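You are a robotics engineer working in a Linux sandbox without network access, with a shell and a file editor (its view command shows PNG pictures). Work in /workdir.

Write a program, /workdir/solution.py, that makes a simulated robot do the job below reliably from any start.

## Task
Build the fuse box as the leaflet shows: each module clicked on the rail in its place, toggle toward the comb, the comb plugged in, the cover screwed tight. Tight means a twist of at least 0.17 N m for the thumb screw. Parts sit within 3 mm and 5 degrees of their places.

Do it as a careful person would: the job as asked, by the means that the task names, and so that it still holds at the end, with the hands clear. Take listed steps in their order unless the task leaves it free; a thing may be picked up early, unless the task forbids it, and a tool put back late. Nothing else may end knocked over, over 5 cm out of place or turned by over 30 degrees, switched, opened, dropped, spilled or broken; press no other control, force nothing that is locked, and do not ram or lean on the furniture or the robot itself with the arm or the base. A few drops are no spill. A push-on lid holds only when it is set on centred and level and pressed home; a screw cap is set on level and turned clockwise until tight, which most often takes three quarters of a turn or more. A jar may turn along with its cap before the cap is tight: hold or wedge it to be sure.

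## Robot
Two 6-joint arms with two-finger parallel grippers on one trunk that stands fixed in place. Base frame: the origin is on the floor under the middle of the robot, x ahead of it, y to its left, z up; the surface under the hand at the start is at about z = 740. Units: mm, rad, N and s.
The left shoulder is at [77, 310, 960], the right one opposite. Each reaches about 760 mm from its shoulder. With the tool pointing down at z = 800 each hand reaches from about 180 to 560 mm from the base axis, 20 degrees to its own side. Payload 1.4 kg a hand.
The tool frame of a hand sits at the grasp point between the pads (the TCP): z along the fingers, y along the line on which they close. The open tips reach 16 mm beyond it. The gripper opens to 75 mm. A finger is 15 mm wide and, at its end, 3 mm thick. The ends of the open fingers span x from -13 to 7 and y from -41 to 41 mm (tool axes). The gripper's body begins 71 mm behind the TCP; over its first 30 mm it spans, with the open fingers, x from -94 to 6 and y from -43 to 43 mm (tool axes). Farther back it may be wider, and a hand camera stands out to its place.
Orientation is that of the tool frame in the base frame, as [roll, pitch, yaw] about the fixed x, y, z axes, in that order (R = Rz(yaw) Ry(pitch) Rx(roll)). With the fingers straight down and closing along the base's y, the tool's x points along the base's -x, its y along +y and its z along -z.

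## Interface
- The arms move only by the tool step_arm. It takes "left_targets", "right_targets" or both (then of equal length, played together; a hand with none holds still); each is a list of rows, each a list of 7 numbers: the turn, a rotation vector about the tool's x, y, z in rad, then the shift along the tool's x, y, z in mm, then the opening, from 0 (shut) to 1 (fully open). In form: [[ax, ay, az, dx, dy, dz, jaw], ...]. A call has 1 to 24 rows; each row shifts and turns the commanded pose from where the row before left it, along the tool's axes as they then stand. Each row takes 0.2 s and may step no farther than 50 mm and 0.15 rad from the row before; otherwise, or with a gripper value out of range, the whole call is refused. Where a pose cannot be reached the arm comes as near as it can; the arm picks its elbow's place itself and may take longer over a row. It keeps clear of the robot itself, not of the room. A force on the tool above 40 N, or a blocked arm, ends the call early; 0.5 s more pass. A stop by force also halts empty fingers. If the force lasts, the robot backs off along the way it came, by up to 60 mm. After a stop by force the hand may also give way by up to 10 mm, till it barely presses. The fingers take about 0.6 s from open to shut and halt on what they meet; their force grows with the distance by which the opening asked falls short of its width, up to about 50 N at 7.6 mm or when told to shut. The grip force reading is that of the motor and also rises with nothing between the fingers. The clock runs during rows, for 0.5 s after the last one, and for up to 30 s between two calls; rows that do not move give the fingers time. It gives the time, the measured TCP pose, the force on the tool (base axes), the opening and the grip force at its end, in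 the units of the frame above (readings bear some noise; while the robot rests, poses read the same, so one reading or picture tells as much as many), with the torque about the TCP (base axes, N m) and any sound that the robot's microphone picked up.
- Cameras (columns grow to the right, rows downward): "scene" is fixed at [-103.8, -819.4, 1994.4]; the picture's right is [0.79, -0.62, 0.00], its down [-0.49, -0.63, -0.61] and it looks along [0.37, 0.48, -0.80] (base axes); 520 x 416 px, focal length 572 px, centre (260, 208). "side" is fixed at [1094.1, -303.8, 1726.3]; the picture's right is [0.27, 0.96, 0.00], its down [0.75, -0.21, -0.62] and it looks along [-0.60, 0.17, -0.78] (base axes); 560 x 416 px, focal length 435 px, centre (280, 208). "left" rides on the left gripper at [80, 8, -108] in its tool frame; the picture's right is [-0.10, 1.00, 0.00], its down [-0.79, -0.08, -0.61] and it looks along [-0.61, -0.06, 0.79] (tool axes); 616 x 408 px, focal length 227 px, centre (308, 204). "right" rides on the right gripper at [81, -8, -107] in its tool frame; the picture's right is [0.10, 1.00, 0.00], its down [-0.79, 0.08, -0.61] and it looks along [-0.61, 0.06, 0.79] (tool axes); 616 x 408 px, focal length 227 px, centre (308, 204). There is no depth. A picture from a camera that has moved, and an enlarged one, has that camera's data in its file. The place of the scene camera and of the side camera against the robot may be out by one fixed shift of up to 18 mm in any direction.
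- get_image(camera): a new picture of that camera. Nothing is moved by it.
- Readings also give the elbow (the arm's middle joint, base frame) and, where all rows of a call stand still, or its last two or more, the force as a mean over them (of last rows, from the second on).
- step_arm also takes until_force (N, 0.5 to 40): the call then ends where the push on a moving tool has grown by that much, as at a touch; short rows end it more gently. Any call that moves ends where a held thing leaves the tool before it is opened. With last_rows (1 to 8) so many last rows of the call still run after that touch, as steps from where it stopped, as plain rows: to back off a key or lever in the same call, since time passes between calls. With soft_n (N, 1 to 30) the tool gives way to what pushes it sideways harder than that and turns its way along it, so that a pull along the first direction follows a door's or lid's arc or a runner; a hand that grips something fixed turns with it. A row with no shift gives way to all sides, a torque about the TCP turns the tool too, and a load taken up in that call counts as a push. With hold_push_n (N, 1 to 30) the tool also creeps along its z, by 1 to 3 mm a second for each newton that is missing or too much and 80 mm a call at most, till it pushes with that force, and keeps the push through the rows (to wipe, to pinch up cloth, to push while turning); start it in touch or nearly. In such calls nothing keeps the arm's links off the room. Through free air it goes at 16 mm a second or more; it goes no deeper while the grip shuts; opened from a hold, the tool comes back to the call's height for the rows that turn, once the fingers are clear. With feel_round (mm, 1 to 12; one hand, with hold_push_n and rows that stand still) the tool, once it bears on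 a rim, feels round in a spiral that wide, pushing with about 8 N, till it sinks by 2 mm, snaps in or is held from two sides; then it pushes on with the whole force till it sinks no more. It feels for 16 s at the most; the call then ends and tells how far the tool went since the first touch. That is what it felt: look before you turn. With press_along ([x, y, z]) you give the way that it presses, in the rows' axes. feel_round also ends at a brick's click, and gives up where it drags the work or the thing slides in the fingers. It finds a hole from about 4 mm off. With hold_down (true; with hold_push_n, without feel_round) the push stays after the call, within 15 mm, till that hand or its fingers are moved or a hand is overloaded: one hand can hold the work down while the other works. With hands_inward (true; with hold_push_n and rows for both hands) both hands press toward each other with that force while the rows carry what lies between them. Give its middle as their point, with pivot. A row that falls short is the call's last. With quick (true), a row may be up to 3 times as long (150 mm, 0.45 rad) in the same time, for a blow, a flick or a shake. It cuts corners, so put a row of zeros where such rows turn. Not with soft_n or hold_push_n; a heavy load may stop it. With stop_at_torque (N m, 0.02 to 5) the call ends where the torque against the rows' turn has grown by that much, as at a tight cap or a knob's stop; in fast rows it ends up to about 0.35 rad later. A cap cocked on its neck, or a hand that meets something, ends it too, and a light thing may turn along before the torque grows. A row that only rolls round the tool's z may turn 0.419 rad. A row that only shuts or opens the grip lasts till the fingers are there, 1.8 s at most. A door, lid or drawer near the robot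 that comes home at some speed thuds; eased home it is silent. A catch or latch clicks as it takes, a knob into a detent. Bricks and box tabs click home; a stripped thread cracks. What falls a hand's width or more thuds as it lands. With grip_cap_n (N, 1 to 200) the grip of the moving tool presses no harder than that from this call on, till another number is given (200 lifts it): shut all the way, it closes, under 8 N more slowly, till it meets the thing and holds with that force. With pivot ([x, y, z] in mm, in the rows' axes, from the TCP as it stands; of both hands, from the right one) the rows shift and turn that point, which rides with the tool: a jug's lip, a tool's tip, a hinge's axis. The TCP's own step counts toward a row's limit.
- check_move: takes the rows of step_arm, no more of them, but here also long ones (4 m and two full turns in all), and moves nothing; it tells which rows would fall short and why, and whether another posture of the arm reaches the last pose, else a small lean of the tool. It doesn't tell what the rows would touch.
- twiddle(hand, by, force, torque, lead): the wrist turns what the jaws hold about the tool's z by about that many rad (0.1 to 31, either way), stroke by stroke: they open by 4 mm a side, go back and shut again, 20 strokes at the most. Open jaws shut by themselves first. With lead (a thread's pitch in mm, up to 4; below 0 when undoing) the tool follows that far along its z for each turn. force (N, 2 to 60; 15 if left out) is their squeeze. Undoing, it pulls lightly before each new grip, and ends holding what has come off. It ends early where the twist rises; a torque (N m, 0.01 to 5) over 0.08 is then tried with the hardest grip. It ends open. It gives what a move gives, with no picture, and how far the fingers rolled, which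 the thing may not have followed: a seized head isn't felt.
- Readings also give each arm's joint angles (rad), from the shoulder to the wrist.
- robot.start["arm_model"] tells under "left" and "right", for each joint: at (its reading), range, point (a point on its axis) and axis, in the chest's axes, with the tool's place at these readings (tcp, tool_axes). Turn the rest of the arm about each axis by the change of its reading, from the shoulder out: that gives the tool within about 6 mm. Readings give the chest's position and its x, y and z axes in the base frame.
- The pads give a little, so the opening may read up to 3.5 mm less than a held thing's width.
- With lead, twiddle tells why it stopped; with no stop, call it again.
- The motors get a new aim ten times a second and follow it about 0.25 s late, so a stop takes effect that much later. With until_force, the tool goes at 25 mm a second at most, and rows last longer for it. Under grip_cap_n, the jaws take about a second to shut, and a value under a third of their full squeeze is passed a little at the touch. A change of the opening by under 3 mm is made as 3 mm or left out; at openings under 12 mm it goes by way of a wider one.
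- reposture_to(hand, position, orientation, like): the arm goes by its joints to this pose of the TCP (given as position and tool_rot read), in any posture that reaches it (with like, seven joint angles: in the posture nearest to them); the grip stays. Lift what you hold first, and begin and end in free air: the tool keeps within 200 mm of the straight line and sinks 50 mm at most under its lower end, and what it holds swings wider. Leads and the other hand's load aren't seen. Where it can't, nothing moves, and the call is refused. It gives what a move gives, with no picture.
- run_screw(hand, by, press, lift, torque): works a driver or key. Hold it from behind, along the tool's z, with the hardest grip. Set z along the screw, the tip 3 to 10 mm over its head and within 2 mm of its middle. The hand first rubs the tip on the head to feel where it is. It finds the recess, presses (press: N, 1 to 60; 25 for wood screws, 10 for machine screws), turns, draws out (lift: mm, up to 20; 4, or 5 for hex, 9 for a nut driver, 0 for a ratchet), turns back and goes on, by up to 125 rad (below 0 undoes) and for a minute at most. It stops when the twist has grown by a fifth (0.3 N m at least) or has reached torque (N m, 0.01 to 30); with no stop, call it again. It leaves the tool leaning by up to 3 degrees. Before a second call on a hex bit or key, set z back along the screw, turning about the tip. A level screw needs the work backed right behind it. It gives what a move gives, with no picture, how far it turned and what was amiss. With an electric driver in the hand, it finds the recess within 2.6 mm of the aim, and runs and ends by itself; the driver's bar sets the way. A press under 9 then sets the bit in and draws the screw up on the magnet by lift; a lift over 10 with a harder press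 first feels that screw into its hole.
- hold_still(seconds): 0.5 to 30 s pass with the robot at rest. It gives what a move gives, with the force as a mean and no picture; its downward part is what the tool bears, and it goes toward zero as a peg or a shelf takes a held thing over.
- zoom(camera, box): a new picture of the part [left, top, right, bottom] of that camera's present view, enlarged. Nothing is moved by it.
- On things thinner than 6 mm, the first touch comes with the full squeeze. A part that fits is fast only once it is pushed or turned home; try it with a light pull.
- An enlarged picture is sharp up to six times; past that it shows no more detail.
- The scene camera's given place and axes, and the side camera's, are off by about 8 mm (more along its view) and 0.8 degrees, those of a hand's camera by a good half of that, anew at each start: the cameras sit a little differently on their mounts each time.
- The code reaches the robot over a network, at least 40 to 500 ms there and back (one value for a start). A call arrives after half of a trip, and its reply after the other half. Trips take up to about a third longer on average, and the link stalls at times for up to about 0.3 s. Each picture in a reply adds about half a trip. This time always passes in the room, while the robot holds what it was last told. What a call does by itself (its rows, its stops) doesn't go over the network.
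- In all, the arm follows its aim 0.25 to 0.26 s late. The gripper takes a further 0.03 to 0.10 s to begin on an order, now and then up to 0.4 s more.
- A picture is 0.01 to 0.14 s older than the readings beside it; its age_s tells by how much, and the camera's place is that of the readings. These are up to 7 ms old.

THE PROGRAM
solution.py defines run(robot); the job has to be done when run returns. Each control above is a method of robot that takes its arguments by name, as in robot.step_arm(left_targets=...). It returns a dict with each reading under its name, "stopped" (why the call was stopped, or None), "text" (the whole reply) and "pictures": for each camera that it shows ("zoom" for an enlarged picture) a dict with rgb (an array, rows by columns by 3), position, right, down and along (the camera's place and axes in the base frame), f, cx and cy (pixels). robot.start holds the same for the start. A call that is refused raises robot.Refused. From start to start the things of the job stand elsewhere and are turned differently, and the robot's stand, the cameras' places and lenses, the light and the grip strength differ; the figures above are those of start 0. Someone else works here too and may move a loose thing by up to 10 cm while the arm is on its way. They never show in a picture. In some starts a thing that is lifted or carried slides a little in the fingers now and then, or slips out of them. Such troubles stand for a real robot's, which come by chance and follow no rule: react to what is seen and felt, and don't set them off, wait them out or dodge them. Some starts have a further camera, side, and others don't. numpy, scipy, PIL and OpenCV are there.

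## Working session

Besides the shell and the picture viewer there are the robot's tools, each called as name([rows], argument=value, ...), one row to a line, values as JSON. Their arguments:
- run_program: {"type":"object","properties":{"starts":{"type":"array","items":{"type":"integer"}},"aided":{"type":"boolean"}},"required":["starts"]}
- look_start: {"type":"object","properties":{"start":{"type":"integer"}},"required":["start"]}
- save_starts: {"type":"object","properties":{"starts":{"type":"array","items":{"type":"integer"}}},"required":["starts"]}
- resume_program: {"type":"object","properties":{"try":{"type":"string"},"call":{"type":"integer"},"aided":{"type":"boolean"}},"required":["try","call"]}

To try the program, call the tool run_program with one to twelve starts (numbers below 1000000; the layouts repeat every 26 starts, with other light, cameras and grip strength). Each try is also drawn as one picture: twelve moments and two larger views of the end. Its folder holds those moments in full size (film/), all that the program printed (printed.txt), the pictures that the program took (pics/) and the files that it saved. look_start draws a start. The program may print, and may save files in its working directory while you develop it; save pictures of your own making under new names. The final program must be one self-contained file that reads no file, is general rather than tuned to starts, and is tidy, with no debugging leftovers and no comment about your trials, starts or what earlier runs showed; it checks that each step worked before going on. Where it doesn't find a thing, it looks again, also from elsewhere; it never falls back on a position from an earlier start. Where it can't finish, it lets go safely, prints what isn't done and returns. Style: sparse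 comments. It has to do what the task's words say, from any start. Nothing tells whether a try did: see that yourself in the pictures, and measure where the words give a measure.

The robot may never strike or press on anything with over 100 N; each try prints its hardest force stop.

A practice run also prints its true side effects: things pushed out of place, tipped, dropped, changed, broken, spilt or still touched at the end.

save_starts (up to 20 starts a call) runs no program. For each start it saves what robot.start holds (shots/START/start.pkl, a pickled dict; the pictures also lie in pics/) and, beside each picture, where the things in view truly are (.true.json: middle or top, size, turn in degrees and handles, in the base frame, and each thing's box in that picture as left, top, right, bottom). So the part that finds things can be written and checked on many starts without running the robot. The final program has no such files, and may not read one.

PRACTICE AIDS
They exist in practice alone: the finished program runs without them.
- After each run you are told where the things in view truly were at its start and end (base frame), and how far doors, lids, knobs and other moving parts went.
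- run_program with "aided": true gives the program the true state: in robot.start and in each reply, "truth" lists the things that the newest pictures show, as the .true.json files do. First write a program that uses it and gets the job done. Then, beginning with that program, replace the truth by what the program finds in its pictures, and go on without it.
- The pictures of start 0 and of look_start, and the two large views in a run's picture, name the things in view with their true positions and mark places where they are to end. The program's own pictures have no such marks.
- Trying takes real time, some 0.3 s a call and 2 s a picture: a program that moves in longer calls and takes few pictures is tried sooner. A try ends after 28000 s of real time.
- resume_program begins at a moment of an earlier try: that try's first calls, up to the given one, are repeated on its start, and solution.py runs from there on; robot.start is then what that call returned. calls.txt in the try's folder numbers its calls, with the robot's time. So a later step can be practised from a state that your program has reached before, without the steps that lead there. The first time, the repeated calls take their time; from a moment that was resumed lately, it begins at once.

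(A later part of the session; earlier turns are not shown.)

```bash
cd /workdir; tail -42 runs/030_start2/log.txt | grep -vE "box (right|left)|held" | cut -c1-330; echo; awk -F'[][]' '$2>=340 && $2<=470' runs/030_start13/log.txt | grep -E "aligned|dip|stuck|feed|press" | head -42 | cut -c1-120
```

```text
[133] box at [348.5  -2.3] -90.85 station [335.  10.]
[133] == STATE station t 239.8 cpu 27.39 wall 243.47
[133] chain thumb screw ['right 24.4 fit']
[136] track thumb screw 0.6 [-3.7  1.4 -3.6] z 755.9
[138] track thumb screw 0.57 [ 0.4  0.1 -1.6] z 754.3
[143] at grasp [-0.6  0.3 -0.5 -0.   0.2 -0. ]
[144] closed thumb screw 23.6 of 24.4
[147] chain thumb screw ['right 24.4 fit']
[147] == STATE holding t 265.1 cpu 28.78 wall 264.86
[159] aligned 11.0 [-0.1  0.7 -1.1 -0.5  0.5  0. ]
[160]   dip [0. 0. 0.] [-0.4  0.5 10.9 -0.4  0.5 -0. ] [ -9.7 -12.   -0.7]
[161]   feed 8.4 [-0.8  0.1 10.1  0.2  0.   0. ] [10.4 12.6  0.7]
[162]   feed 5.9 [-0.6  0.3  6.   0.2 -0.   0. ] [-0.3 -1.1  4.5]
[163]   feed 3.4 [-0.7  0.2  5.9  0.2 -0.  -0. ] [-4.  -6.4  0.4]
[164]   feed 0.9 [-0.5  0.4  5.7  0.3 -0.1 -0. ] [2.4 1.5 7. ]
[165]   feed -1.6 [-0.5  0.5  5.6  0.3 -0.1 -0. ] [3.6 3.6 8.9]
[167] screw at [-1.   1.3  6.8  0.4 -0.1  0. ]
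[169] twiddle ['fingers rolled: 0.0', 'strokes: 0', 'stopped: the wrist has no room to roll']
[172] inspect thumb screw 0.6 [-0.6  0.6  5.5  0.1  0.1  0. ]
[172] the thumb screw does not sit in its place
[174] twiddle ['fingers rolled: 0.0', 'strokes: 0', 'stopped: the wrist has no room to roll']
[177] inspect thumb screw 0.57 [-0.6  0.6  5.5  0.1  0.   0. ]
[177] the thumb screw does not sit in its place
[179] twiddle ['fingers rolled: 0.0', 'strokes: 0', 'stopped: the wrist has no room to roll']
[182] inspect thumb screw 0.59 [-0.4  0.5  5.4  0.3  0.1 -0.1]
[182] the thumb screw does not sit in its place
[184] twiddle ['fingers rolled: 0.0', 'strokes: 0', 'stopped: the wrist has no room to roll']
[187] inspect thumb screw 0.57 [-0.3  0.4  5.4  0.2  0.1  0.1]
[187] the thumb screw does not sit in its place
[187] == STATE screw t 319.8 cpu 30.29 wall 334.09

[345] aligned 25 [ 1.5  1.  -0.4  0.5  0.3  0.1]
[348] aligned 25 [-0.  -0.7 -0.4  0.5  0.3 -0.1]
[355] aligned 6.5 [-0.6 -0.5 -1.2  0.5  0.2 -0.1]
[356]   dip [0. 0. 0.] [-0.1 -1.   7.1  0.3  0.1 -0.1] [-5.6  5.2  1.4]
[357]   feed 4.58 [-0.3 -1.7  6.5 -0.3  0.1  0. ] [ 5.8 -7.8 -1.2]
[358]   feed 2.08 [-0.4 -1.7  6.3 -0.3  0.   0. ] [ 2.2 -2.3  4.3]
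[359]   feed -0.42 [-0.4 -1.7  5.8 -0.3  0.   0. ] [ 1.2 -2.2  5.4]
[360]   press 3 [-0.6 -1.4  5.3 -0.3  0.   0. ] [-0.4 -0.8  8.4]
[361]   press 6 [-0.7 -1.3  4.7 -0.3  0.   0. ] [ 0.5 -1.6 11.3]
[364]   stuck [-0.1 -1.2  5.1 -0.4  0.1  0.1]
[371] aligned 6.5 [-1.2 -0.  -4.3 -0.1  0.4  0.1]
[377] aligned 6.5 [-1.2 -0.1 -3.4  0.1  0.1  0.1]
[383] aligned 6.5 [ 1.   0.1  1.  -0.3 -0.3  0.1]
[389] aligned 6.5 [ 0.2  0.  -0.6  0.1 -0.3 -0.1]
[390]   dip [0. 0. 0.] [ 0.3  0.   6.8  0.1 -0.3 -0.1] [-5.7  4.5  1.1]
[391]   feed 4.25 [ 0.3 -0.6  6.2 -0.2 -0.1  0.1] [-6.3  4.2  0.6]
[392]   feed 1.75 [ 0.3 -0.6  6.  -0.2 -0.1  0.1] [-0.8 -0.4  3.7]
[393]   feed -0.75 [ 0.2 -0.5  5.3 -0.2 -0.1  0.1] [ 0.4 -2.2  5.3]
[394]   press 3 [ 0.1 -0.4  4.8 -0.2 -0.1  0.1] [-0.5  0.2  7.6]
[395]   press 6 [-0.2 -0.1  4.2 -0.2 -0.1  0.1] [ 0.7 -1.2 11.3]
[398]   stuck [-0.1 -0.1  5.3 -0.3 -0.   0.2]
[405] aligned 6.5 [ 0.4 -0.8  0.1  0.4 -0.5  0.2]
[406]   dip [0.  0.8 0. ] [ 0.5 -0.1  6.5  0.6 -0.3  0.2] [-3.8  4.5  3.1]
[407]   feed 3.99 [ 0.1 -1.1  6.1  0.  -0.  -0. ] [ 5.8 -7.7 -3.3]
[408]   feed 1.49 [ 0.1 -1.1  5.8  0.  -0.  -0. ] [ 1.3 -4.1  5.5]
[409]   feed -1.01 [ 0.2 -1.3  5.6 -0.  -0.1 -0. ] [ 1.  -3.3  7. ]
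[410]   press 3 [-0.  -0.9  4.9  0.  -0.  -0. ] [ 0.7 -3.   9. ]
[411]   press 6 [-0.2 -0.4  3.8  0.  -0.   0. ] [ 1.7 -3.5 12.3]
[414]   stuck [ 0.2 -0.5  4.7 -0.1  0.1  0.2]
[421] aligned 6.5 [-0.2  0.7 -4.7  0.2  0.5  0.2]
[427] aligned 6.5 [-0.2  0.7 -4.7  0.1  0.5  0.2]
[433] aligned 6.5 [-0.2  0.7 -4.6  0.   0.5  0.2]
[439] aligned 6.5 [-0.2  0.7 -4.4 -0.   0.5  0.2]
[440]   dip [-0.  -0.8 -0. ] [ 0.5 -1.   4.9 -0.5  0.1  0.3] [-2.9  3.7 -0.3]
[441]   feed 2.42 [ 1.4 -1.2  4.7 -0.4 -0.2  0.3] [1.1 0.8 1.4]
[442]   feed -0.08 [ 1.5 -1.2  4.7 -0.3 -0.3  0.2] [0.4 0.7 2.7]
[443]   feed -2.58 [ 1.6 -1.3  4.7 -0.3 -0.3  0.2] [-0.4 -0.8  4.8]
[444]   press 3 [ 1.4 -1.2  4.5 -0.3 -0.3  0.2] [ 3.  -2.8  7.6]
[445]   press 6 [ 1.2 -0.9  4.2 -0.3 -0.3  0.2] [ 1.6 -2.1 10.8]
[448]   stuck [ 0.1 -0.4  5.2 -0.  -0.3  0. ]
[455] aligned 6.5 [ 1.7 -0.   2.7  0.3  0.2 -0.3]
[461] aligned 6.5 [-0.8 -0.2 -0.5  0.8  0.4 -0.2]
```

```bash
cd /workdir; ls; wc -l w/src/*.py; cat solution.py; cat w/exp/harness.py
```

```text
pics
runs
shots
solution.py
start0
w
   185 w/src/a_geom.py
   156 w/src/b_shape.py
    94 w/src/c_models.py
   336 w/src/d_fit.py
   247 w/src/e_arm.py
   454 w/src/f_scene.py
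   344 w/src/g_plan.py
   367 w/src/h_job.py
   252 w/src/i_build.py
  2435 total
import sys;sys.path[:0]=['/workdir/w/exp']
from harness import *
def run(robot):
    begin(robot);J=Job(R[0]);S=J.scene
    def f():
        J.survey();mark(J,'survey');J.station_box();mark(J,'station')
        if int(os.getcwd().split('start')[-1].strip('/')) in (2,):
            st=J.bring(S.screws[0]);mark(J,'holding');J.fit_screw(st);mark(J,'screw')
            return
        J.build()
    guarded(J,f)
import sys,pickle,time,os,json,traceback,builtins,glob,io
os.environ['OMP_NUM_THREADS']='1'
sys.path[:0]=['/workdir/w/src','/workdir/w','/workdir/w/exp']
import importlib
TOP=importlib.import_module(sorted(os.path.basename(f)[:-3] for f in glob.glob('/workdir/w/src/?_*.py'))[-1])
globals().update({k:v for k,v in vars(TOP).items() if not k.startswith('__')})
np.set_printoptions(precision=1,suppress=True,linewidth=190)
SHAPES={k:v for k,v in vars(TOP).items() if isinstance(v,Shape)}
SHAPES.update({'BRK'+k:v for k,v in BREAKERS.items()});SHAPES.update({'BAR'+k:v for k,v in BARS.items()})
class Proxy:
    def __init__(s,r,n=0): s.r,s.n,s.start,s.Refused,s.t,s.truth=r,n,r.start,r.Refused,r.start['t'],r.start.get('truth')
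    def __getattr__(s,k):
        f=getattr(s.r,k)
        def call(**a):
            s.n+=1;o=f(**a);s.t=o.get('t',s.t);s.last=o
            if o.get('truth'): s.truth=o['truth']
            h=[l for l in o['text'].splitlines() if l.startswith('heard')]
            if h: print(*h)
            if k not in('step_arm','zoom','get_image','reposture_to'): print(k,[l for l in o['text'].splitlines() if not l.startswith(('t:','left','right','chest'))])
            return o
        return call
R=[None];T0=time.time()
class P(pickle.Pickler):
    def persistent_id(s,o):
        if isinstance(o,Proxy): return 'robot'
        if isinstance(o,Shape):
            for k,v in SHAPES.items():
                if v is o: return k
            for k,v in FINGERS.items():
                if v is o: return k
            if len(o.solids)>len(BOX.solids) and o.solids[0] is BOX.solids[0]: return ['ASM',[(s.corners.tolist(),s.paint,s.flat,s.plain) for s in o.solids[len(BOX.solids):]]]
class U(pickle.Unpickler):
    def find_class(s,m,n): return getattr(TOP,n) if m[1:2]=='_' else super().find_class(m,n)
    def persistent_load(s,k): return Shape(BOX.solids+[Solid(c,list(PAINTS)[p],f,l) for c,p,f,l in k[1]]) if isinstance(k,list) else R[0] if k=='robot' else SHAPES[k] if isinstance(k,str) else fingers(2*k[0],2*k[1])
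def dump(o,f):
    with open(f,'wb') as h: P(h).dump(o)
def undump(f): return U(open(f,'rb')).load()
def mark(job,name=''):
    for a in job.arms: a.reply=None
    t,job.planner.tables=job.planner.tables,{}
    dump((job,R[0].n),f'state{R[0].n}.pkl');job.planner.tables=t;print('== STATE',name,'t',R[0].t,'cpu',time.process_time(),'wall',time.time()-T0)
_print=builtins.print
LOGF=[None];BRIEF=[]
def _p(*a,**k):
    if LOGF[0] is None: LOGF[0]=open('log.txt','w')
    a=[round(float(x),2) if isinstance(x,(float,np.floating)) else x for x in a]
    _print(f'[{R[0].n}]' if R[0] else '',*a,**k,flush=True,file=LOGF[0])
    if str(a[0]).startswith(('TROUBLE','STOP')): BRIEF.append(f'[{R[0].n}]'+' '.join(map(str,a)).replace('TROUBLE Trying again:','')[:70])
def draw(view,items,name=''):
    k=1.0 if view.size[0]>900 else 1.5
    im=cv2.resize(view.rgb,None,fx=k,fy=k,interpolation=cv2.INTER_CUBIC)
    for shape,T,others in items:
        o=Outline(view,shape,T,others,most=300)
        if not o.count: continue
        o.measure(view,0,3); s=np.max(o.fits*np.exp(-.5*(o.offsets/1.2)**2),1)
        for p,q in zip((o.uv+.5)*k-.5,s): cv2.circle(im,(int(p[0]*16),int(p[1]*16)),14,(0,255,0) if q>.3 else (255,0,255),-1,cv2.LINE_AA,4)
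    cv2.putText(im,name,(5,22),0,.7,(255,255,0),2);return im
LOG={}
def snap(view,items,name=''):
    n=getattr(view,'n',R[0].n);v=copy.copy(view);v.arm=None;v._levels=[];v._blobs={};v.eye=Guess(view.eye.T);v.rgb=cv2.imencode('.png',view.rgb)[1]
    os.makedirs('v',exist_ok=True);dump((v,items,name),f'v/{n:04d}_{name.replace(" ","_")}.pkl')
def wrap_(cls,name,after):
    f=getattr(cls,name)
    def g(s,*a,**k):
        o=f(s,*a,**k);after(s,o,*a);return o
    setattr(cls,name,g)
def hook():
    builtins.snap=snap
    builtins.print=_p
    fs=Arm.send
    def send(s,aims,*a,**k):
        m0,a0,l0=s.motors.copy(),s.aim.copy(),s.lead.copy();o=fs(s,aims,*a,**k)
        with open('moves.pkl','ab') as h: pickle.dump((R[0].n,s.name,sys._getframe(1).f_code.co_name,s.part and s.part.name,m0,a0,np.array(aims),s.motors,s.aim,l0,s.force,o),h)
        return o
    Arm.send=send
    wrap_(Job,'install',lambda s,o,t:mark(s,t.name))
    fb=Job.back_off
    def bo(s,a):
        if a.name=='left': mark(s,'trouble')
        fb(s,a)
    Job.back_off=bo
    wrap_(Arm,'view',lambda s,o,*a:setattr(o,'n',R[0].n))
    wrap_(Scene,'track',lambda s,o,v,t,*a:snap(v,[(t.shape,t.T,s.solids([t],1.))],'track '+t.name))
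    wrap_(Scene,'see_box',lambda s,o,v,*a:snap(v,[(s.assembly,s.box.T if o is None else o,s.loose(2.))],'box'))
    f=Scene.see_held
    def g(s,v):
        o=f(s,v);snap(v,[(v.arm.part.shape,v.eye.T@inv(v.arm.mount)@v.arm.grasp,[])],'held');return o
    Scene.see_held=g
    wrap_(Scene,'see_offered',lambda s,o,v,g,*a:snap(v,[(g.part.shape,o[1],[])],'offered'))
def begin(robot,state=None):
    R[0]=Proxy(robot);hook()
    if state is None: return None
    job,R[0].n=undump('/workdir/runs/'+state+'.pkl');job.__class__=Job
    class F: start=pickle.load(open('/workdir/shots/0/start.pkl','rb'))
    fresh=Job(F)
    for a,b in zip([job,job.scene,job.planner]+job.arms+job.scene.things,[fresh,fresh.scene,fresh.planner]+fresh.arms+fresh.scene.things):
        for k,v in vars(b).items():
            if k not in vars(a) or k in('rests','mark','weight'): setattr(a,k,v)
    for a,b in zip(job.scene.things,fresh.scene.things):
        if a.goal is not None: a.goal=min((t.goal for t in fresh.scene.parts if t.name==a.name),key=lambda g:gap(g,a.goal)[0])
    job.scene.seat(job.scene.bars[0],job.scene.bars[0].seated)
    for a in job.arms:
        m=a.kin.forward(a.motors);a.read(robot.start);d=gap(m,a.kin.forward(a.motors));print('resume gap',a.name,d[0],a.width)
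        if d[0]>3: a.resync(a.motors)
    return job
def report(S):
    for t in S.things:
        if t.T is not None: print('  ',t.name,t.middle,'up',t.T[2,:3].round(1),'yaw',heading(t.T[:3,0])/DEG)
        else: print('  ',t.name,'MISSING')
def rel(a,goal):
    E=inv(goal@a.grasp)@a.T@a.grasp;return np.r_[E[:3,3],rotvec(E)/DEG]

def guarded(J,f):
    try: f()
    except Exception: e=traceback.format_exc();print(e);mark(J,'crash');BRIEF.append(' '.join(l.strip()[-70:] for l in e.splitlines()[-4:] if '^' not in l))
    _print('seated',sum(t.seated for t in J.scene.parts),*BRIEF[-6:],sep='|')
```

```bash
cd /workdir/w/src; cat a_geom.py b_shape.py c_models.py
```

```text
import collections
import copy
import itertools
import math

import cv2
import numpy as np
from scipy.spatial import ConvexHull
from scipy.spatial.transform import Rotation

TABLE = 740.0
X, Y, Z = np.eye(3)
DEG = math.pi / 180


# ---------------------------------------------------------------- rigid poses

def unit(v):
    v = np.asarray(v, float)
    return v / max(np.linalg.norm(v), 1e-12)


def rot(vector):
    return cv2.Rodrigues(np.asarray(vector, float))[0]


def rotvec(R):
    return Rotation.from_matrix(R[:3, :3]).as_rotvec()


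def pose(p=(0, 0, 0), R=None):
    T = np.eye(4)
    T[:3, 3] = p
    if R is not None:
        T[:3, :3] = R
    return T


def inv(T):
    return pose(-T[:3, :3].T @ T[:3, 3], T[:3, :3].T)


def apply(T, points):
    return np.asarray(points, float) @ T[:3, :3].T + T[:3, 3]


def shift(x=0.0, y=0.0, z=0.0):
    return pose((x, y, z))


def turn(vector, about=(0, 0, 0)):
    R = rot(vector)
    about = np.asarray(about, float)
    return pose(about - R @ about, R)


def gap(A, B):
    """Distance and angle between two poses."""
    cos = (np.sum(A[:3, :3] * B[:3, :3]) - 1) / 2
    return float(np.linalg.norm(A[:3, 3] - B[:3, 3])), math.acos(min(1.0, max(-1.0, cos)))


def blend(A, B, t):
    R = rot(t * rotvec(B[:3, :3] @ A[:3, :3].T)) @ A[:3, :3]
    return pose((1 - t) * A[:3, 3] + t * B[:3, 3], R)


def angle_between(a, b):
    return math.acos(min(1.0, max(-1.0, float(unit(a) @ unit(b)))))


def swing(a, b):
    """The smallest rotation that takes direction a to direction b."""
    axis = np.cross(a, b)
    if np.linalg.norm(axis) < 1e-9:
        axis = np.cross(a, X if abs(a[0]) < 0.9 else Y)
    return rot(unit(axis) * angle_between(a, b))


def wrap(a):
    return (a + math.pi) % (2 * math.pi) - math.pi


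def heading(v):
    return math.atan2(v[1], v[0])


def tool_pose(p, along, closing):
    z = unit(along)
    y = unit(closing - z * (z @ closing))
    return pose(p, np.column_stack([np.cross(y, z), y, z]))


def pointing(p, facing, tilt, roll):
    """The tool pointing down, rolled, and then tilted toward a heading (degrees)."""
    R = rot(Z * facing * DEG) @ rot(-Y * tilt * DEG) @ rot(Z * roll * DEG)
    return pose(p, R @ Kinematics.DOWN)


# ---------------------------------------------------------------- kinematics

class Kinematics:
    """Closed-form model of one arm. Angles are counted from the posture with
    the upper arm upright, the forearm ahead and the tool pointing down."""

    REST = np.array([0, 0, 1, 1, 1, 0]) * math.pi / 2
    AXES = np.array([Z, Y, Y, Y, X, Z])
    DOWN = np.diag([-1.0, 1.0, -1.0])
    REAL = [0, 1, 3, 4, 5, 6]

    def __init__(self, model, chest):
        T = np.eye(4)
        points, axes = [], []
        for k, j in enumerate(self.REAL):
            axis, point = unit(model["axis"][j]), np.array(model["point"][j])
            points.append(apply(T, point) + chest)
            axes.append(T[:3, :3] @ axis)
            T = T @ turn(axis * (self.REST[k] - model["at"][j]), point)
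        self.points = np.array(points)
        self.sign = np.sign(np.sum(np.array(axes) * self.AXES, axis=1))
        self.tcp = apply(T, model["tcp"]) + chest
        ends = (np.array(model["range"])[self.REAL] - self.REST[:, None]) * self.sign[:, None]
        self.low, self.high = ends.min(axis=1), ends.max(axis=1)
        p = self.points
        self.wrist = np.array([p[5, 0], p[5, 1], p[4, 2]])
        self.upper = p[2, 2] - p[1, 2]
        self.fore = math.hypot(p[3, 0] - p[2, 0], p[3, 2] - p[2, 2])
        self.bend = math.atan2(p[3, 0] - p[2, 0], p[3, 2] - p[2, 2])
        self.low[2] = max(self.low[2], 0.14 - self.bend)

    def angles(self, readings):
        return (np.array(readings)[self.REAL] - self.REST) * self.sign

    def readings(self, q):
        return np.insert(q * self.sign + self.REST, 2, 0.0).tolist()

    def chain(self, q):
        """Joint places, joint axes and the tool pose."""
        R, p = np.eye(3), np.zeros(3)
        points, axes = np.empty((6, 3)), np.empty((6, 3))
        for k in range(6):
            points[k], axes[k] = R @ self.points[k] + p, R @ self.AXES[k]
            R = R @ rot(self.AXES[k] * q[k])
            p = points[k] - R @ self.points[k]
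        return points, axes, pose(R @ self.tcp + p, R @ self.DOWN)

    def forward(self, q):
        return self.chain(q)[2]

    def jacobian(self, q):
        points, axes, T = self.chain(q)
        return np.vstack([np.cross(axes, T[:3, 3] - points).T, axes.T])

    def clamp(self, q):
        return np.clip(q, self.low + 0.004, self.high - 0.004)

    def inverse(self, T, offset=0.0):
        """Joint angles for tool poses (one or many), and how far they are inside the arm's limits."""
        R = T[..., :3, :3] * self.DOWN.diagonal()
        base = self.points[0]
        x, y, z = np.moveaxis(T[..., :3, 3] + R @ (self.wrist - self.tcp) - base * [1, 1, 0], -1, 0)
        yaw = np.arctan2(y, x)
        c, s = np.cos(yaw), np.sin(yaw)
        across = c[..., None] * R[..., 1, :] - s[..., None] * R[..., 0, :]
        lean = np.arcsin(np.clip(-across[..., 2], -1, 1))
        pitch = np.arctan2(c * R[..., 0, 2] + s * R[..., 1, 2], R[..., 2, 2])
        roll = np.arctan2(across[..., 0], across[..., 1])
        drop = self.points[3, 2] - self.wrist[2]
        r = np.hypot(x, y) + drop * np.sin(pitch) - (self.points[1, 0] - base[0])
        h = z + drop * np.cos(pitch) - self.points[1, 2]
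        d = np.hypot(r, h)
        elbow = np.arccos(np.clip((d * d - self.upper ** 2 - self.fore ** 2) / (2 * self.upper * self.fore), -1, 1))
        shoulder = np.arctan2(r, h) - np.arctan2(self.fore * np.sin(elbow), self.upper + self.fore * np.cos(elbow))
        hand = wrap(pitch - shoulder - elbow + self.bend + 1.5) - 1.5
        q = np.stack([yaw, shoulder, elbow - self.bend, hand, lean, roll], axis=-1)
        inside = np.minimum(q - offset - self.low, self.high - q + offset).min(axis=-1)
        return q, np.minimum(inside, (self.upper + self.fore - d) / 120)

    def reach(self, T, offset=0.0):
        """Joint angles for a tool pose; just out of reach, the tool leans until the arm gets there."""
        out = unit((T[:3, 3] - self.points[0]) * [1, 1, 0])
        tries = np.array([T] + [turn(np.cross(out, Z) * deg * DEG, T[:3, 3]) @ T for deg in np.arange(0.5, 30, 0.5)])
        q, inside = self.inverse(tries, offset)
        k = np.argmax(np.minimum(inside, 0.012))
        return np.clip(q[k] - offset, self.low, self.high) + offset
from a_geom import *

# ---------------------------------------------------------------- solid models

# Paint: chroma (red-green, yellow-blue), the share of it left in glare, and the range of brightness.
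PAINTS = {
    "white": (-0.08, -0.09, -0.2, 45, 999),
    "black": (-0.07, -0.12, -0.2, 0, 160),
    "steel": (0.0, 0.0, 0.0, 0, 999),
    "wood": (0.10, 0.27, 0.5, 25, 999),
    "blue": (-0.23, -0.52, 0.3, 30, 999),
    "green": (-0.56, 0.27, 0.3, 30, 999),
    "red": (0.72, 0.36, 0.5, 40, 999),
    "orange": (0.40, 0.53, 0.65, 40, 999),
    "yellow": (0.13, 0.68, 0.5, 40, 999),
    "copper": (0.46, 0.46, 0.6, 25, 999),
    "any": (0.0, 0.0, 0.0, 0, 999),
}
PAINT = {name: k for k, name in enumerate(PAINTS)}
PAINT_TABLE = np.array(list(PAINTS.values()), np.float32)
ANY = PAINT["any"]


def chroma(rgb):
    r, g, b = rgb[..., 0], rgb[..., 1], rgb[..., 2]
    top = np.maximum(np.maximum(r, g), b)
    return (r - g) / (top + 20), ((r + g) / 2 - b) / (top + 20), top


def likeness(rgb, paint):
    """How well colours agree with paints, from 0 to 1."""
    u, v, top = chroma(rgb)
    pu, pv, least, low, high = np.moveaxis(PAINT_TABLE[paint], -1, 0)
    share = np.clip((u * pu + v * pv) / (pu * pu + pv * pv + 1e-6), least, 1.25)
    off = ((u - share * pu) ** 2 + (v - share * pv) ** 2) / 0.11 ** 2
    off = off + (np.maximum(np.maximum(low - top, top - high), 0) / 30) ** 2
    glare = np.where((top > 245) & (high > 245), 0.5, 0.0)
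    return np.where(paint == ANY, 1.0, np.maximum(1 / (1 + off * off), glare))


class Solid:
    """A convex piece. Flat marks are seen but not bumped into; plain pieces show no edges."""

    def __init__(self, corners, paint, flat=False, plain=False):
        self.corners = np.array(corners, float)
        self.paint, self.flat, self.plain = PAINT[paint], flat, plain
        hull = ConvexHull(self.corners)
        faces = hull.equations
        self.planes = faces[np.sort(np.unique(np.round(faces, 4) + 0.0, axis=0, return_index=True)[1])]
        self.edges = []
        for i, others in enumerate(hull.neighbors):
            for k, j in enumerate(others):
                if i < j and faces[i, :3] @ faces[j, :3] < 0.99999 and not plain:
                    a, b = self.corners[np.delete(hull.simplices[i], k)]
                    self.edges.append((a, b, faces[i, :3], faces[j, :3]))

    def moved(self, T):
        return Solid(apply(T, self.corners), list(PAINTS)[self.paint], self.flat, self.plain)


def block(x, y, z, paint, **kind):
    x, y, z = (np.array([-v, v]) if np.isscalar(v) else v for v in (x, y, z))
    return Solid(list(itertools.product(x, y, z)), paint, **kind)


def ring(radius):
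    sides = 12 if radius < 5 else 20
    t = np.arange(sides) * 2 * math.pi / sides
    return np.column_stack([np.cos(t), np.sin(t), 0 * t]) * radius * 3 / (2 + math.cos(math.pi / sides))


def drum(a, b, radius, paint, **kind):
    rim = ring(radius) @ swing(Z, unit(np.subtract(b, a))).T
    return Solid(np.vstack([rim + a, rim + b]), paint, **kind)


def spot(p, normal, radius, paint):
    return drum(np.array(p) - 0.6 * normal, np.array(p) + 0.04 * normal, radius, paint, flat=True)


def label(x, y, z, paint):
    return block(x, y, (z - 0.6, z + 0.04), paint, flat=True)


def frame(x, y, inner_x, inner_y, z, paint):
    return [block(x, (y[0], inner_y[0]), z, paint), block(x, (inner_y[1], y[1]), z, paint),
            block((x[0], inner_x[0]), inner_y, z, paint), block((inner_x[1], x[1]), inner_y, z, paint)]


def span(middle, width):
    return middle - width / 2, middle + width / 2


class Shape:
    """A union of convex solids."""

    def __init__(self, solids):
        self.solids = solids
        self.planes = np.vstack([s.planes for s in solids])
        counts = [len(s.planes) for s in solids]
        self.first = np.cumsum([0] + counts[:-1])
        self.owner = np.repeat(np.arange(len(solids)), counts)
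        self.paints = np.array([s.paint for s in solids])
        self.edges = np.array([e for s in solids for e in s.edges]).reshape(-1, 4, 3)
        self.corners = np.vstack([s.corners for s in solids if not s.flat])
        self.low, self.high = self.corners.min(axis=0), self.corners.max(axis=0)
        self.middle = (self.low + self.high) / 2
        self.radius = float(np.linalg.norm(self.corners - self.middle, axis=1).max())
        self.bulk = Shape([s for s in solids if not s.flat]) if any(s.flat for s in solids) else self
        self._skin = None

    def cast(self, eye, rays, swell=0.0, faces=False):
        """Inverse depth of the first hit of each ray (0 for none), with its paint and normal if asked."""
        away = swell - self.planes[:, 3] - self.planes[:, :3] @ eye
        away[np.abs(away) < 1e-3] = 1e-3
        w = (self.planes[:, :3] / away[:, None]).astype(np.float32) @ rays.T.astype(np.float32)
        back = (away > 0)[:, None]
        entries = np.where(back, np.float32(1e6), w)
        near = np.minimum.reduceat(entries, self.first, axis=0)
        far = np.maximum.reduceat(np.where(back, w, np.float32(0)), self.first, axis=0)
        near = np.where(near > np.maximum(far, 0), near, 0)
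        solid = near.argmax(axis=0)
        depth = near[solid, np.arange(len(rays))]
        if not faces:
            return depth
        plane = ((entries == depth) & (self.owner[:, None] == solid)).argmax(axis=0)
        return depth, np.where(depth > 0, self.paints[solid], -1), self.planes[plane, :3]

    def distance(self, points, enough):
        """A lower bound of the signed distance of points from the shape, up to what is enough."""
        out, bulk = np.full(len(points), float(enough)), self.bulk
        near = np.all((points > self.low - enough) & (points < self.high + enough), axis=1)
        if near.any():
            d = bulk.planes[:, :3].astype(np.float32) @ points[near].T.astype(np.float32) + bulk.planes[:, 3:].astype(np.float32)
            out[near] = np.minimum(np.maximum.reduceat(d, bulk.first, axis=0).min(axis=0), enough)
        return out

    @property
    def skin(self):
        """Points along all edges."""
        if self._skin is None:
            step = max(5.0, self.radius / 14)
            points = np.vstack([np.linspace(a, b, int(np.linalg.norm(b - a) / step) + 2) for a, b, _, _ in self.bulk.edges])
            self._skin = points[np.unique(np.round(points / 2.5), axis=0, return_index=True)[1]]
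        return self._skin


def clearance(bodies, others, enough=25.0):
    """The least distance between two sets of placed shapes."""
    least = enough
    for (shape, T, *_), (other, U, *_) in itertools.product(bodies, others):
        M = inv(U) @ T
        middle = apply(M, shape.middle)
        if np.linalg.norm(middle - np.clip(middle, other.low, other.high)) < shape.radius + least:
            least = min(other.distance(apply(M, shape.skin), least).min(), shape.distance(apply(inv(M), other.skin), least).min())
    return least
from b_shape import *

# ---------------------------------------------------------------- the things of the job
# Each is modelled as it sits in the finished box: x along the rail, y toward the bars, z up.

FLOOR, SEAT, RAIL_Y, RAIL_TOP, PITCH = 22.0, 23.0, -12.0, 29.5, 18.0
WALL_TOP, POST_X, POST_TOP = 43.7, 110.0, 89.5
SOCKET_X, SOCKET_Y, SOCKET_TOP = 46.0, 58.0, 30.2
SHOULDER, NOSE, PIN_Y, PIN = 50.0, 72.0, -32.0, 9.6
COVER_TOP, RIB_TOP, RIBS_Y = 54.5, 72.5, (-59.0, 35.0)
BOARD, SHAFT = 12.0, 14.0
RATINGS = ("orange", "blue", "blue", "yellow", "yellow", "red")


def box_shape():
    s = [block(149.8, 105, (0, 17.4), "wood"), block(126.8, 81.8, (17.4, FLOOR), "white", plain=True),
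         block(84.7, span(RAIL_Y, 34.6), (FLOOR, RAIL_TOP), "steel")]
    s += frame((-130, 130), (-85, 85), (-126.8, 126.8), (-81.8, 81.8), (17.4, WALL_TOP), "white")
    for e, colour in ((-1, "blue"), (1, "green")):
        inner = span(e * SOCKET_X, 70.6), span(SOCKET_Y, 12.4)
        s += [drum((e * POST_X, 0, FLOOR), (e * POST_X, 0, POST_TOP), 8.2, "white"), spot((e * POST_X, 0, POST_TOP), Z, 2.9, "any"),
              block(span(e * 76.3, 7.6), span(RAIL_Y, 30), (RAIL_TOP, 43.6), "black"),
              block(*inner, (FLOOR - 0.5, FLOOR + 0.1), colour, flat=True, plain=True)]
        s += frame(span(e * SOCKET_X, 77), span(SOCKET_Y, 18.7), *inner, (FLOOR, SOCKET_TOP), "white")
    s += [label(span((k - 1.5) * PITCH, 16.8), span(38.5, 15), FLOOR + 0.4, c) for k, c in enumerate(RATINGS)]
    s += [label(span(k * PITCH, 0.8), span(RAIL_Y, 33.6), RAIL_TOP, "black") for k in range(-2, 4)]
    return Shape(s)


def module_shape(width, colour):
    w, hole = width / 2, (width - 17.5) / 2
    return Shape([block(w, 41, (7.4, SHOULDER), "white"), block(w, (-41, -17.9), (0, 7.4), "white"),
                  block(w, (17.9, 41), (0, 7.4), "white"), block(w - 0.2, 22.4, (SHOULDER, NOSE), colour),
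                  block(w - 3.4, (-14.2, -7.5), (NOSE, 79.2), "black"), label(w - 1.8, (-17, 1), NOSE, "black"),
                  spot((hole, PIN_Y, SHOULDER), Z, 3.1, "black"), spot((hole, -PIN_Y, SHOULDER), Z, 3.0, "steel")])


def bar_shape(colour):
    s = [block(35, 5.95, (0, 28), colour)]
    for x in (np.arange(6) - 2.5) * 11.1:
        s += [spot((x, 0, 28), Z, 3.0, "any")] + [spot((x, e * 5.95, 18.6), e * Y, 2.5, "black") for e in (-1, 1)]
    return Shape(s)


def comb_shape():
    pins = [drum((k * PITCH, 0, 0.2), (k * PITCH, 0, PIN), 1.7, "copper") for k in range(-3, 4)]
    return Shape([block(60.8, (-14.2, 3.8), (PIN, 12), "copper"), block(60.8, (-14.2, -7.6), (12, 24), "black")] + pins)


def cover_shape():
    s = frame((-134, 134), (-89, 89), (-131, 131), (-86, 86), (0, COVER_TOP), "white")
    s += frame((-131, 131), (-86, 86), (-72.9, 72.9), span(RAIL_Y, 46.6), (COVER_TOP - 2.4, COVER_TOP), "white")
    s += [block(73.5, span(y, 6.2), (COVER_TOP, RIB_TOP), "white") for y in RIBS_Y]
    s += [spot((e * POST_X, 0, COVER_TOP), Z, 3.2, "black") for e in (-1, 1)]
    sign = [(-100, 47.5), (-70, 47.5), (-85, 73.3)]
    s.append(Solid([(x, y, COVER_TOP + z) for x, y in sign for z in (-0.6, 0.04)], "yellow", flat=True))
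    return Shape(s)


BOX, COMB, COVER = box_shape(), comb_shape(), cover_shape()
WINDOW = block(73, span(RAIL_Y, 47), (COVER_TOP - 3, COVER_TOP), "any").corners
MODULE = module_shape(35.4, "white")
BREAKERS = {colour: module_shape(17.5, colour) for colour in RATINGS}
BARS = {colour: bar_shape(colour) for colour in ("blue", "green")}
SCREW = Shape([Solid(np.vstack([ring(r) + z * Z for z, r in ((18, 11.4), (19.1, 12.3), (28.9, 12.3), (30, 11.4))]), "black"),
               drum((0, 0, SHAFT), (0, 0, 18), 5.8, "black"), drum((0, 0, 0), (0, 0, SHAFT), 2.0, "steel")])

BREAKER_BOARD = Shape([block(105, 145, (0, BOARD), "wood")] + [block(span(x, 4), span(22, 70), (12, 18), "wood") for x in (-76.5, -34)])
COVER_BOARD = Shape([block(140, 145, (0, BOARD), "wood"), block((-97, -85), (3, 133), (12, 28), "wood")]
                    + [drum((-100, y, 12), (-100, y, 28), 8, "wood") for y in (-60, -120)]
                    + [block((-107, -103), span(y, 12), (12, 24), "wood") for y in (37, 91)])

FINGER_LEVELS = ((16, 4.5, -3, 0.4, 2.6), (14, 6.5, -5.2, 0, 2.9), (-13.3, 6.9, -30.3, 0.7, 7.5),
                 (-45, 6.6, -60, 2.9, 21), (-63, 7, -93, 3, 23))
FINGERS = {}


def fingers(width, wider=None):
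    """Both fingers at an opening, or all the room that they take between two openings, in the tool frame."""
    key = shut, wide = round(width * 2) / 4, round(min(75, width if wider is None else wider) * 2) / 4
    if key not in FINGERS:
        rings = [[(x, y, z) for x in (front, back) for y in (inner + shut, outer + max(shut, wide))]
                 for z, front, back, inner, outer in FINGER_LEVELS]
        FINGERS[key] = Shape([Solid(np.array(a + b) * [1, e, 1], "black") for a, b in zip(rings, rings[1:]) for e in (-1, 1)])
    return FINGERS[key]


PALM = Shape([block((-94, 9), 52, (-84, -58), "black"), drum((-44, 0, -84), (-44, 0, -200), 34, "black")])
HAND = Shape(PALM.solids + [block((0, 104), 30, (-140, -100), "black")])
FOREARM = Shape([drum((0, 0, -20), (0, 0, 275), 48, "white")])
WRIST = Shape([drum((0, 0, -20), (0, 0, 90), 46, "black")])
BACKDROP = Shape([block((785, 900), 1200, (TABLE, 1300), "any")])
TRUNK = Shape([block((-100, 182), 432, (780, 880), "black"), block((-100, 60), 70, (880, 1600), "black")]
              + [block((0, 135), span(y, 130), (880, 1030), "black") for y in (-300, 300)])
```

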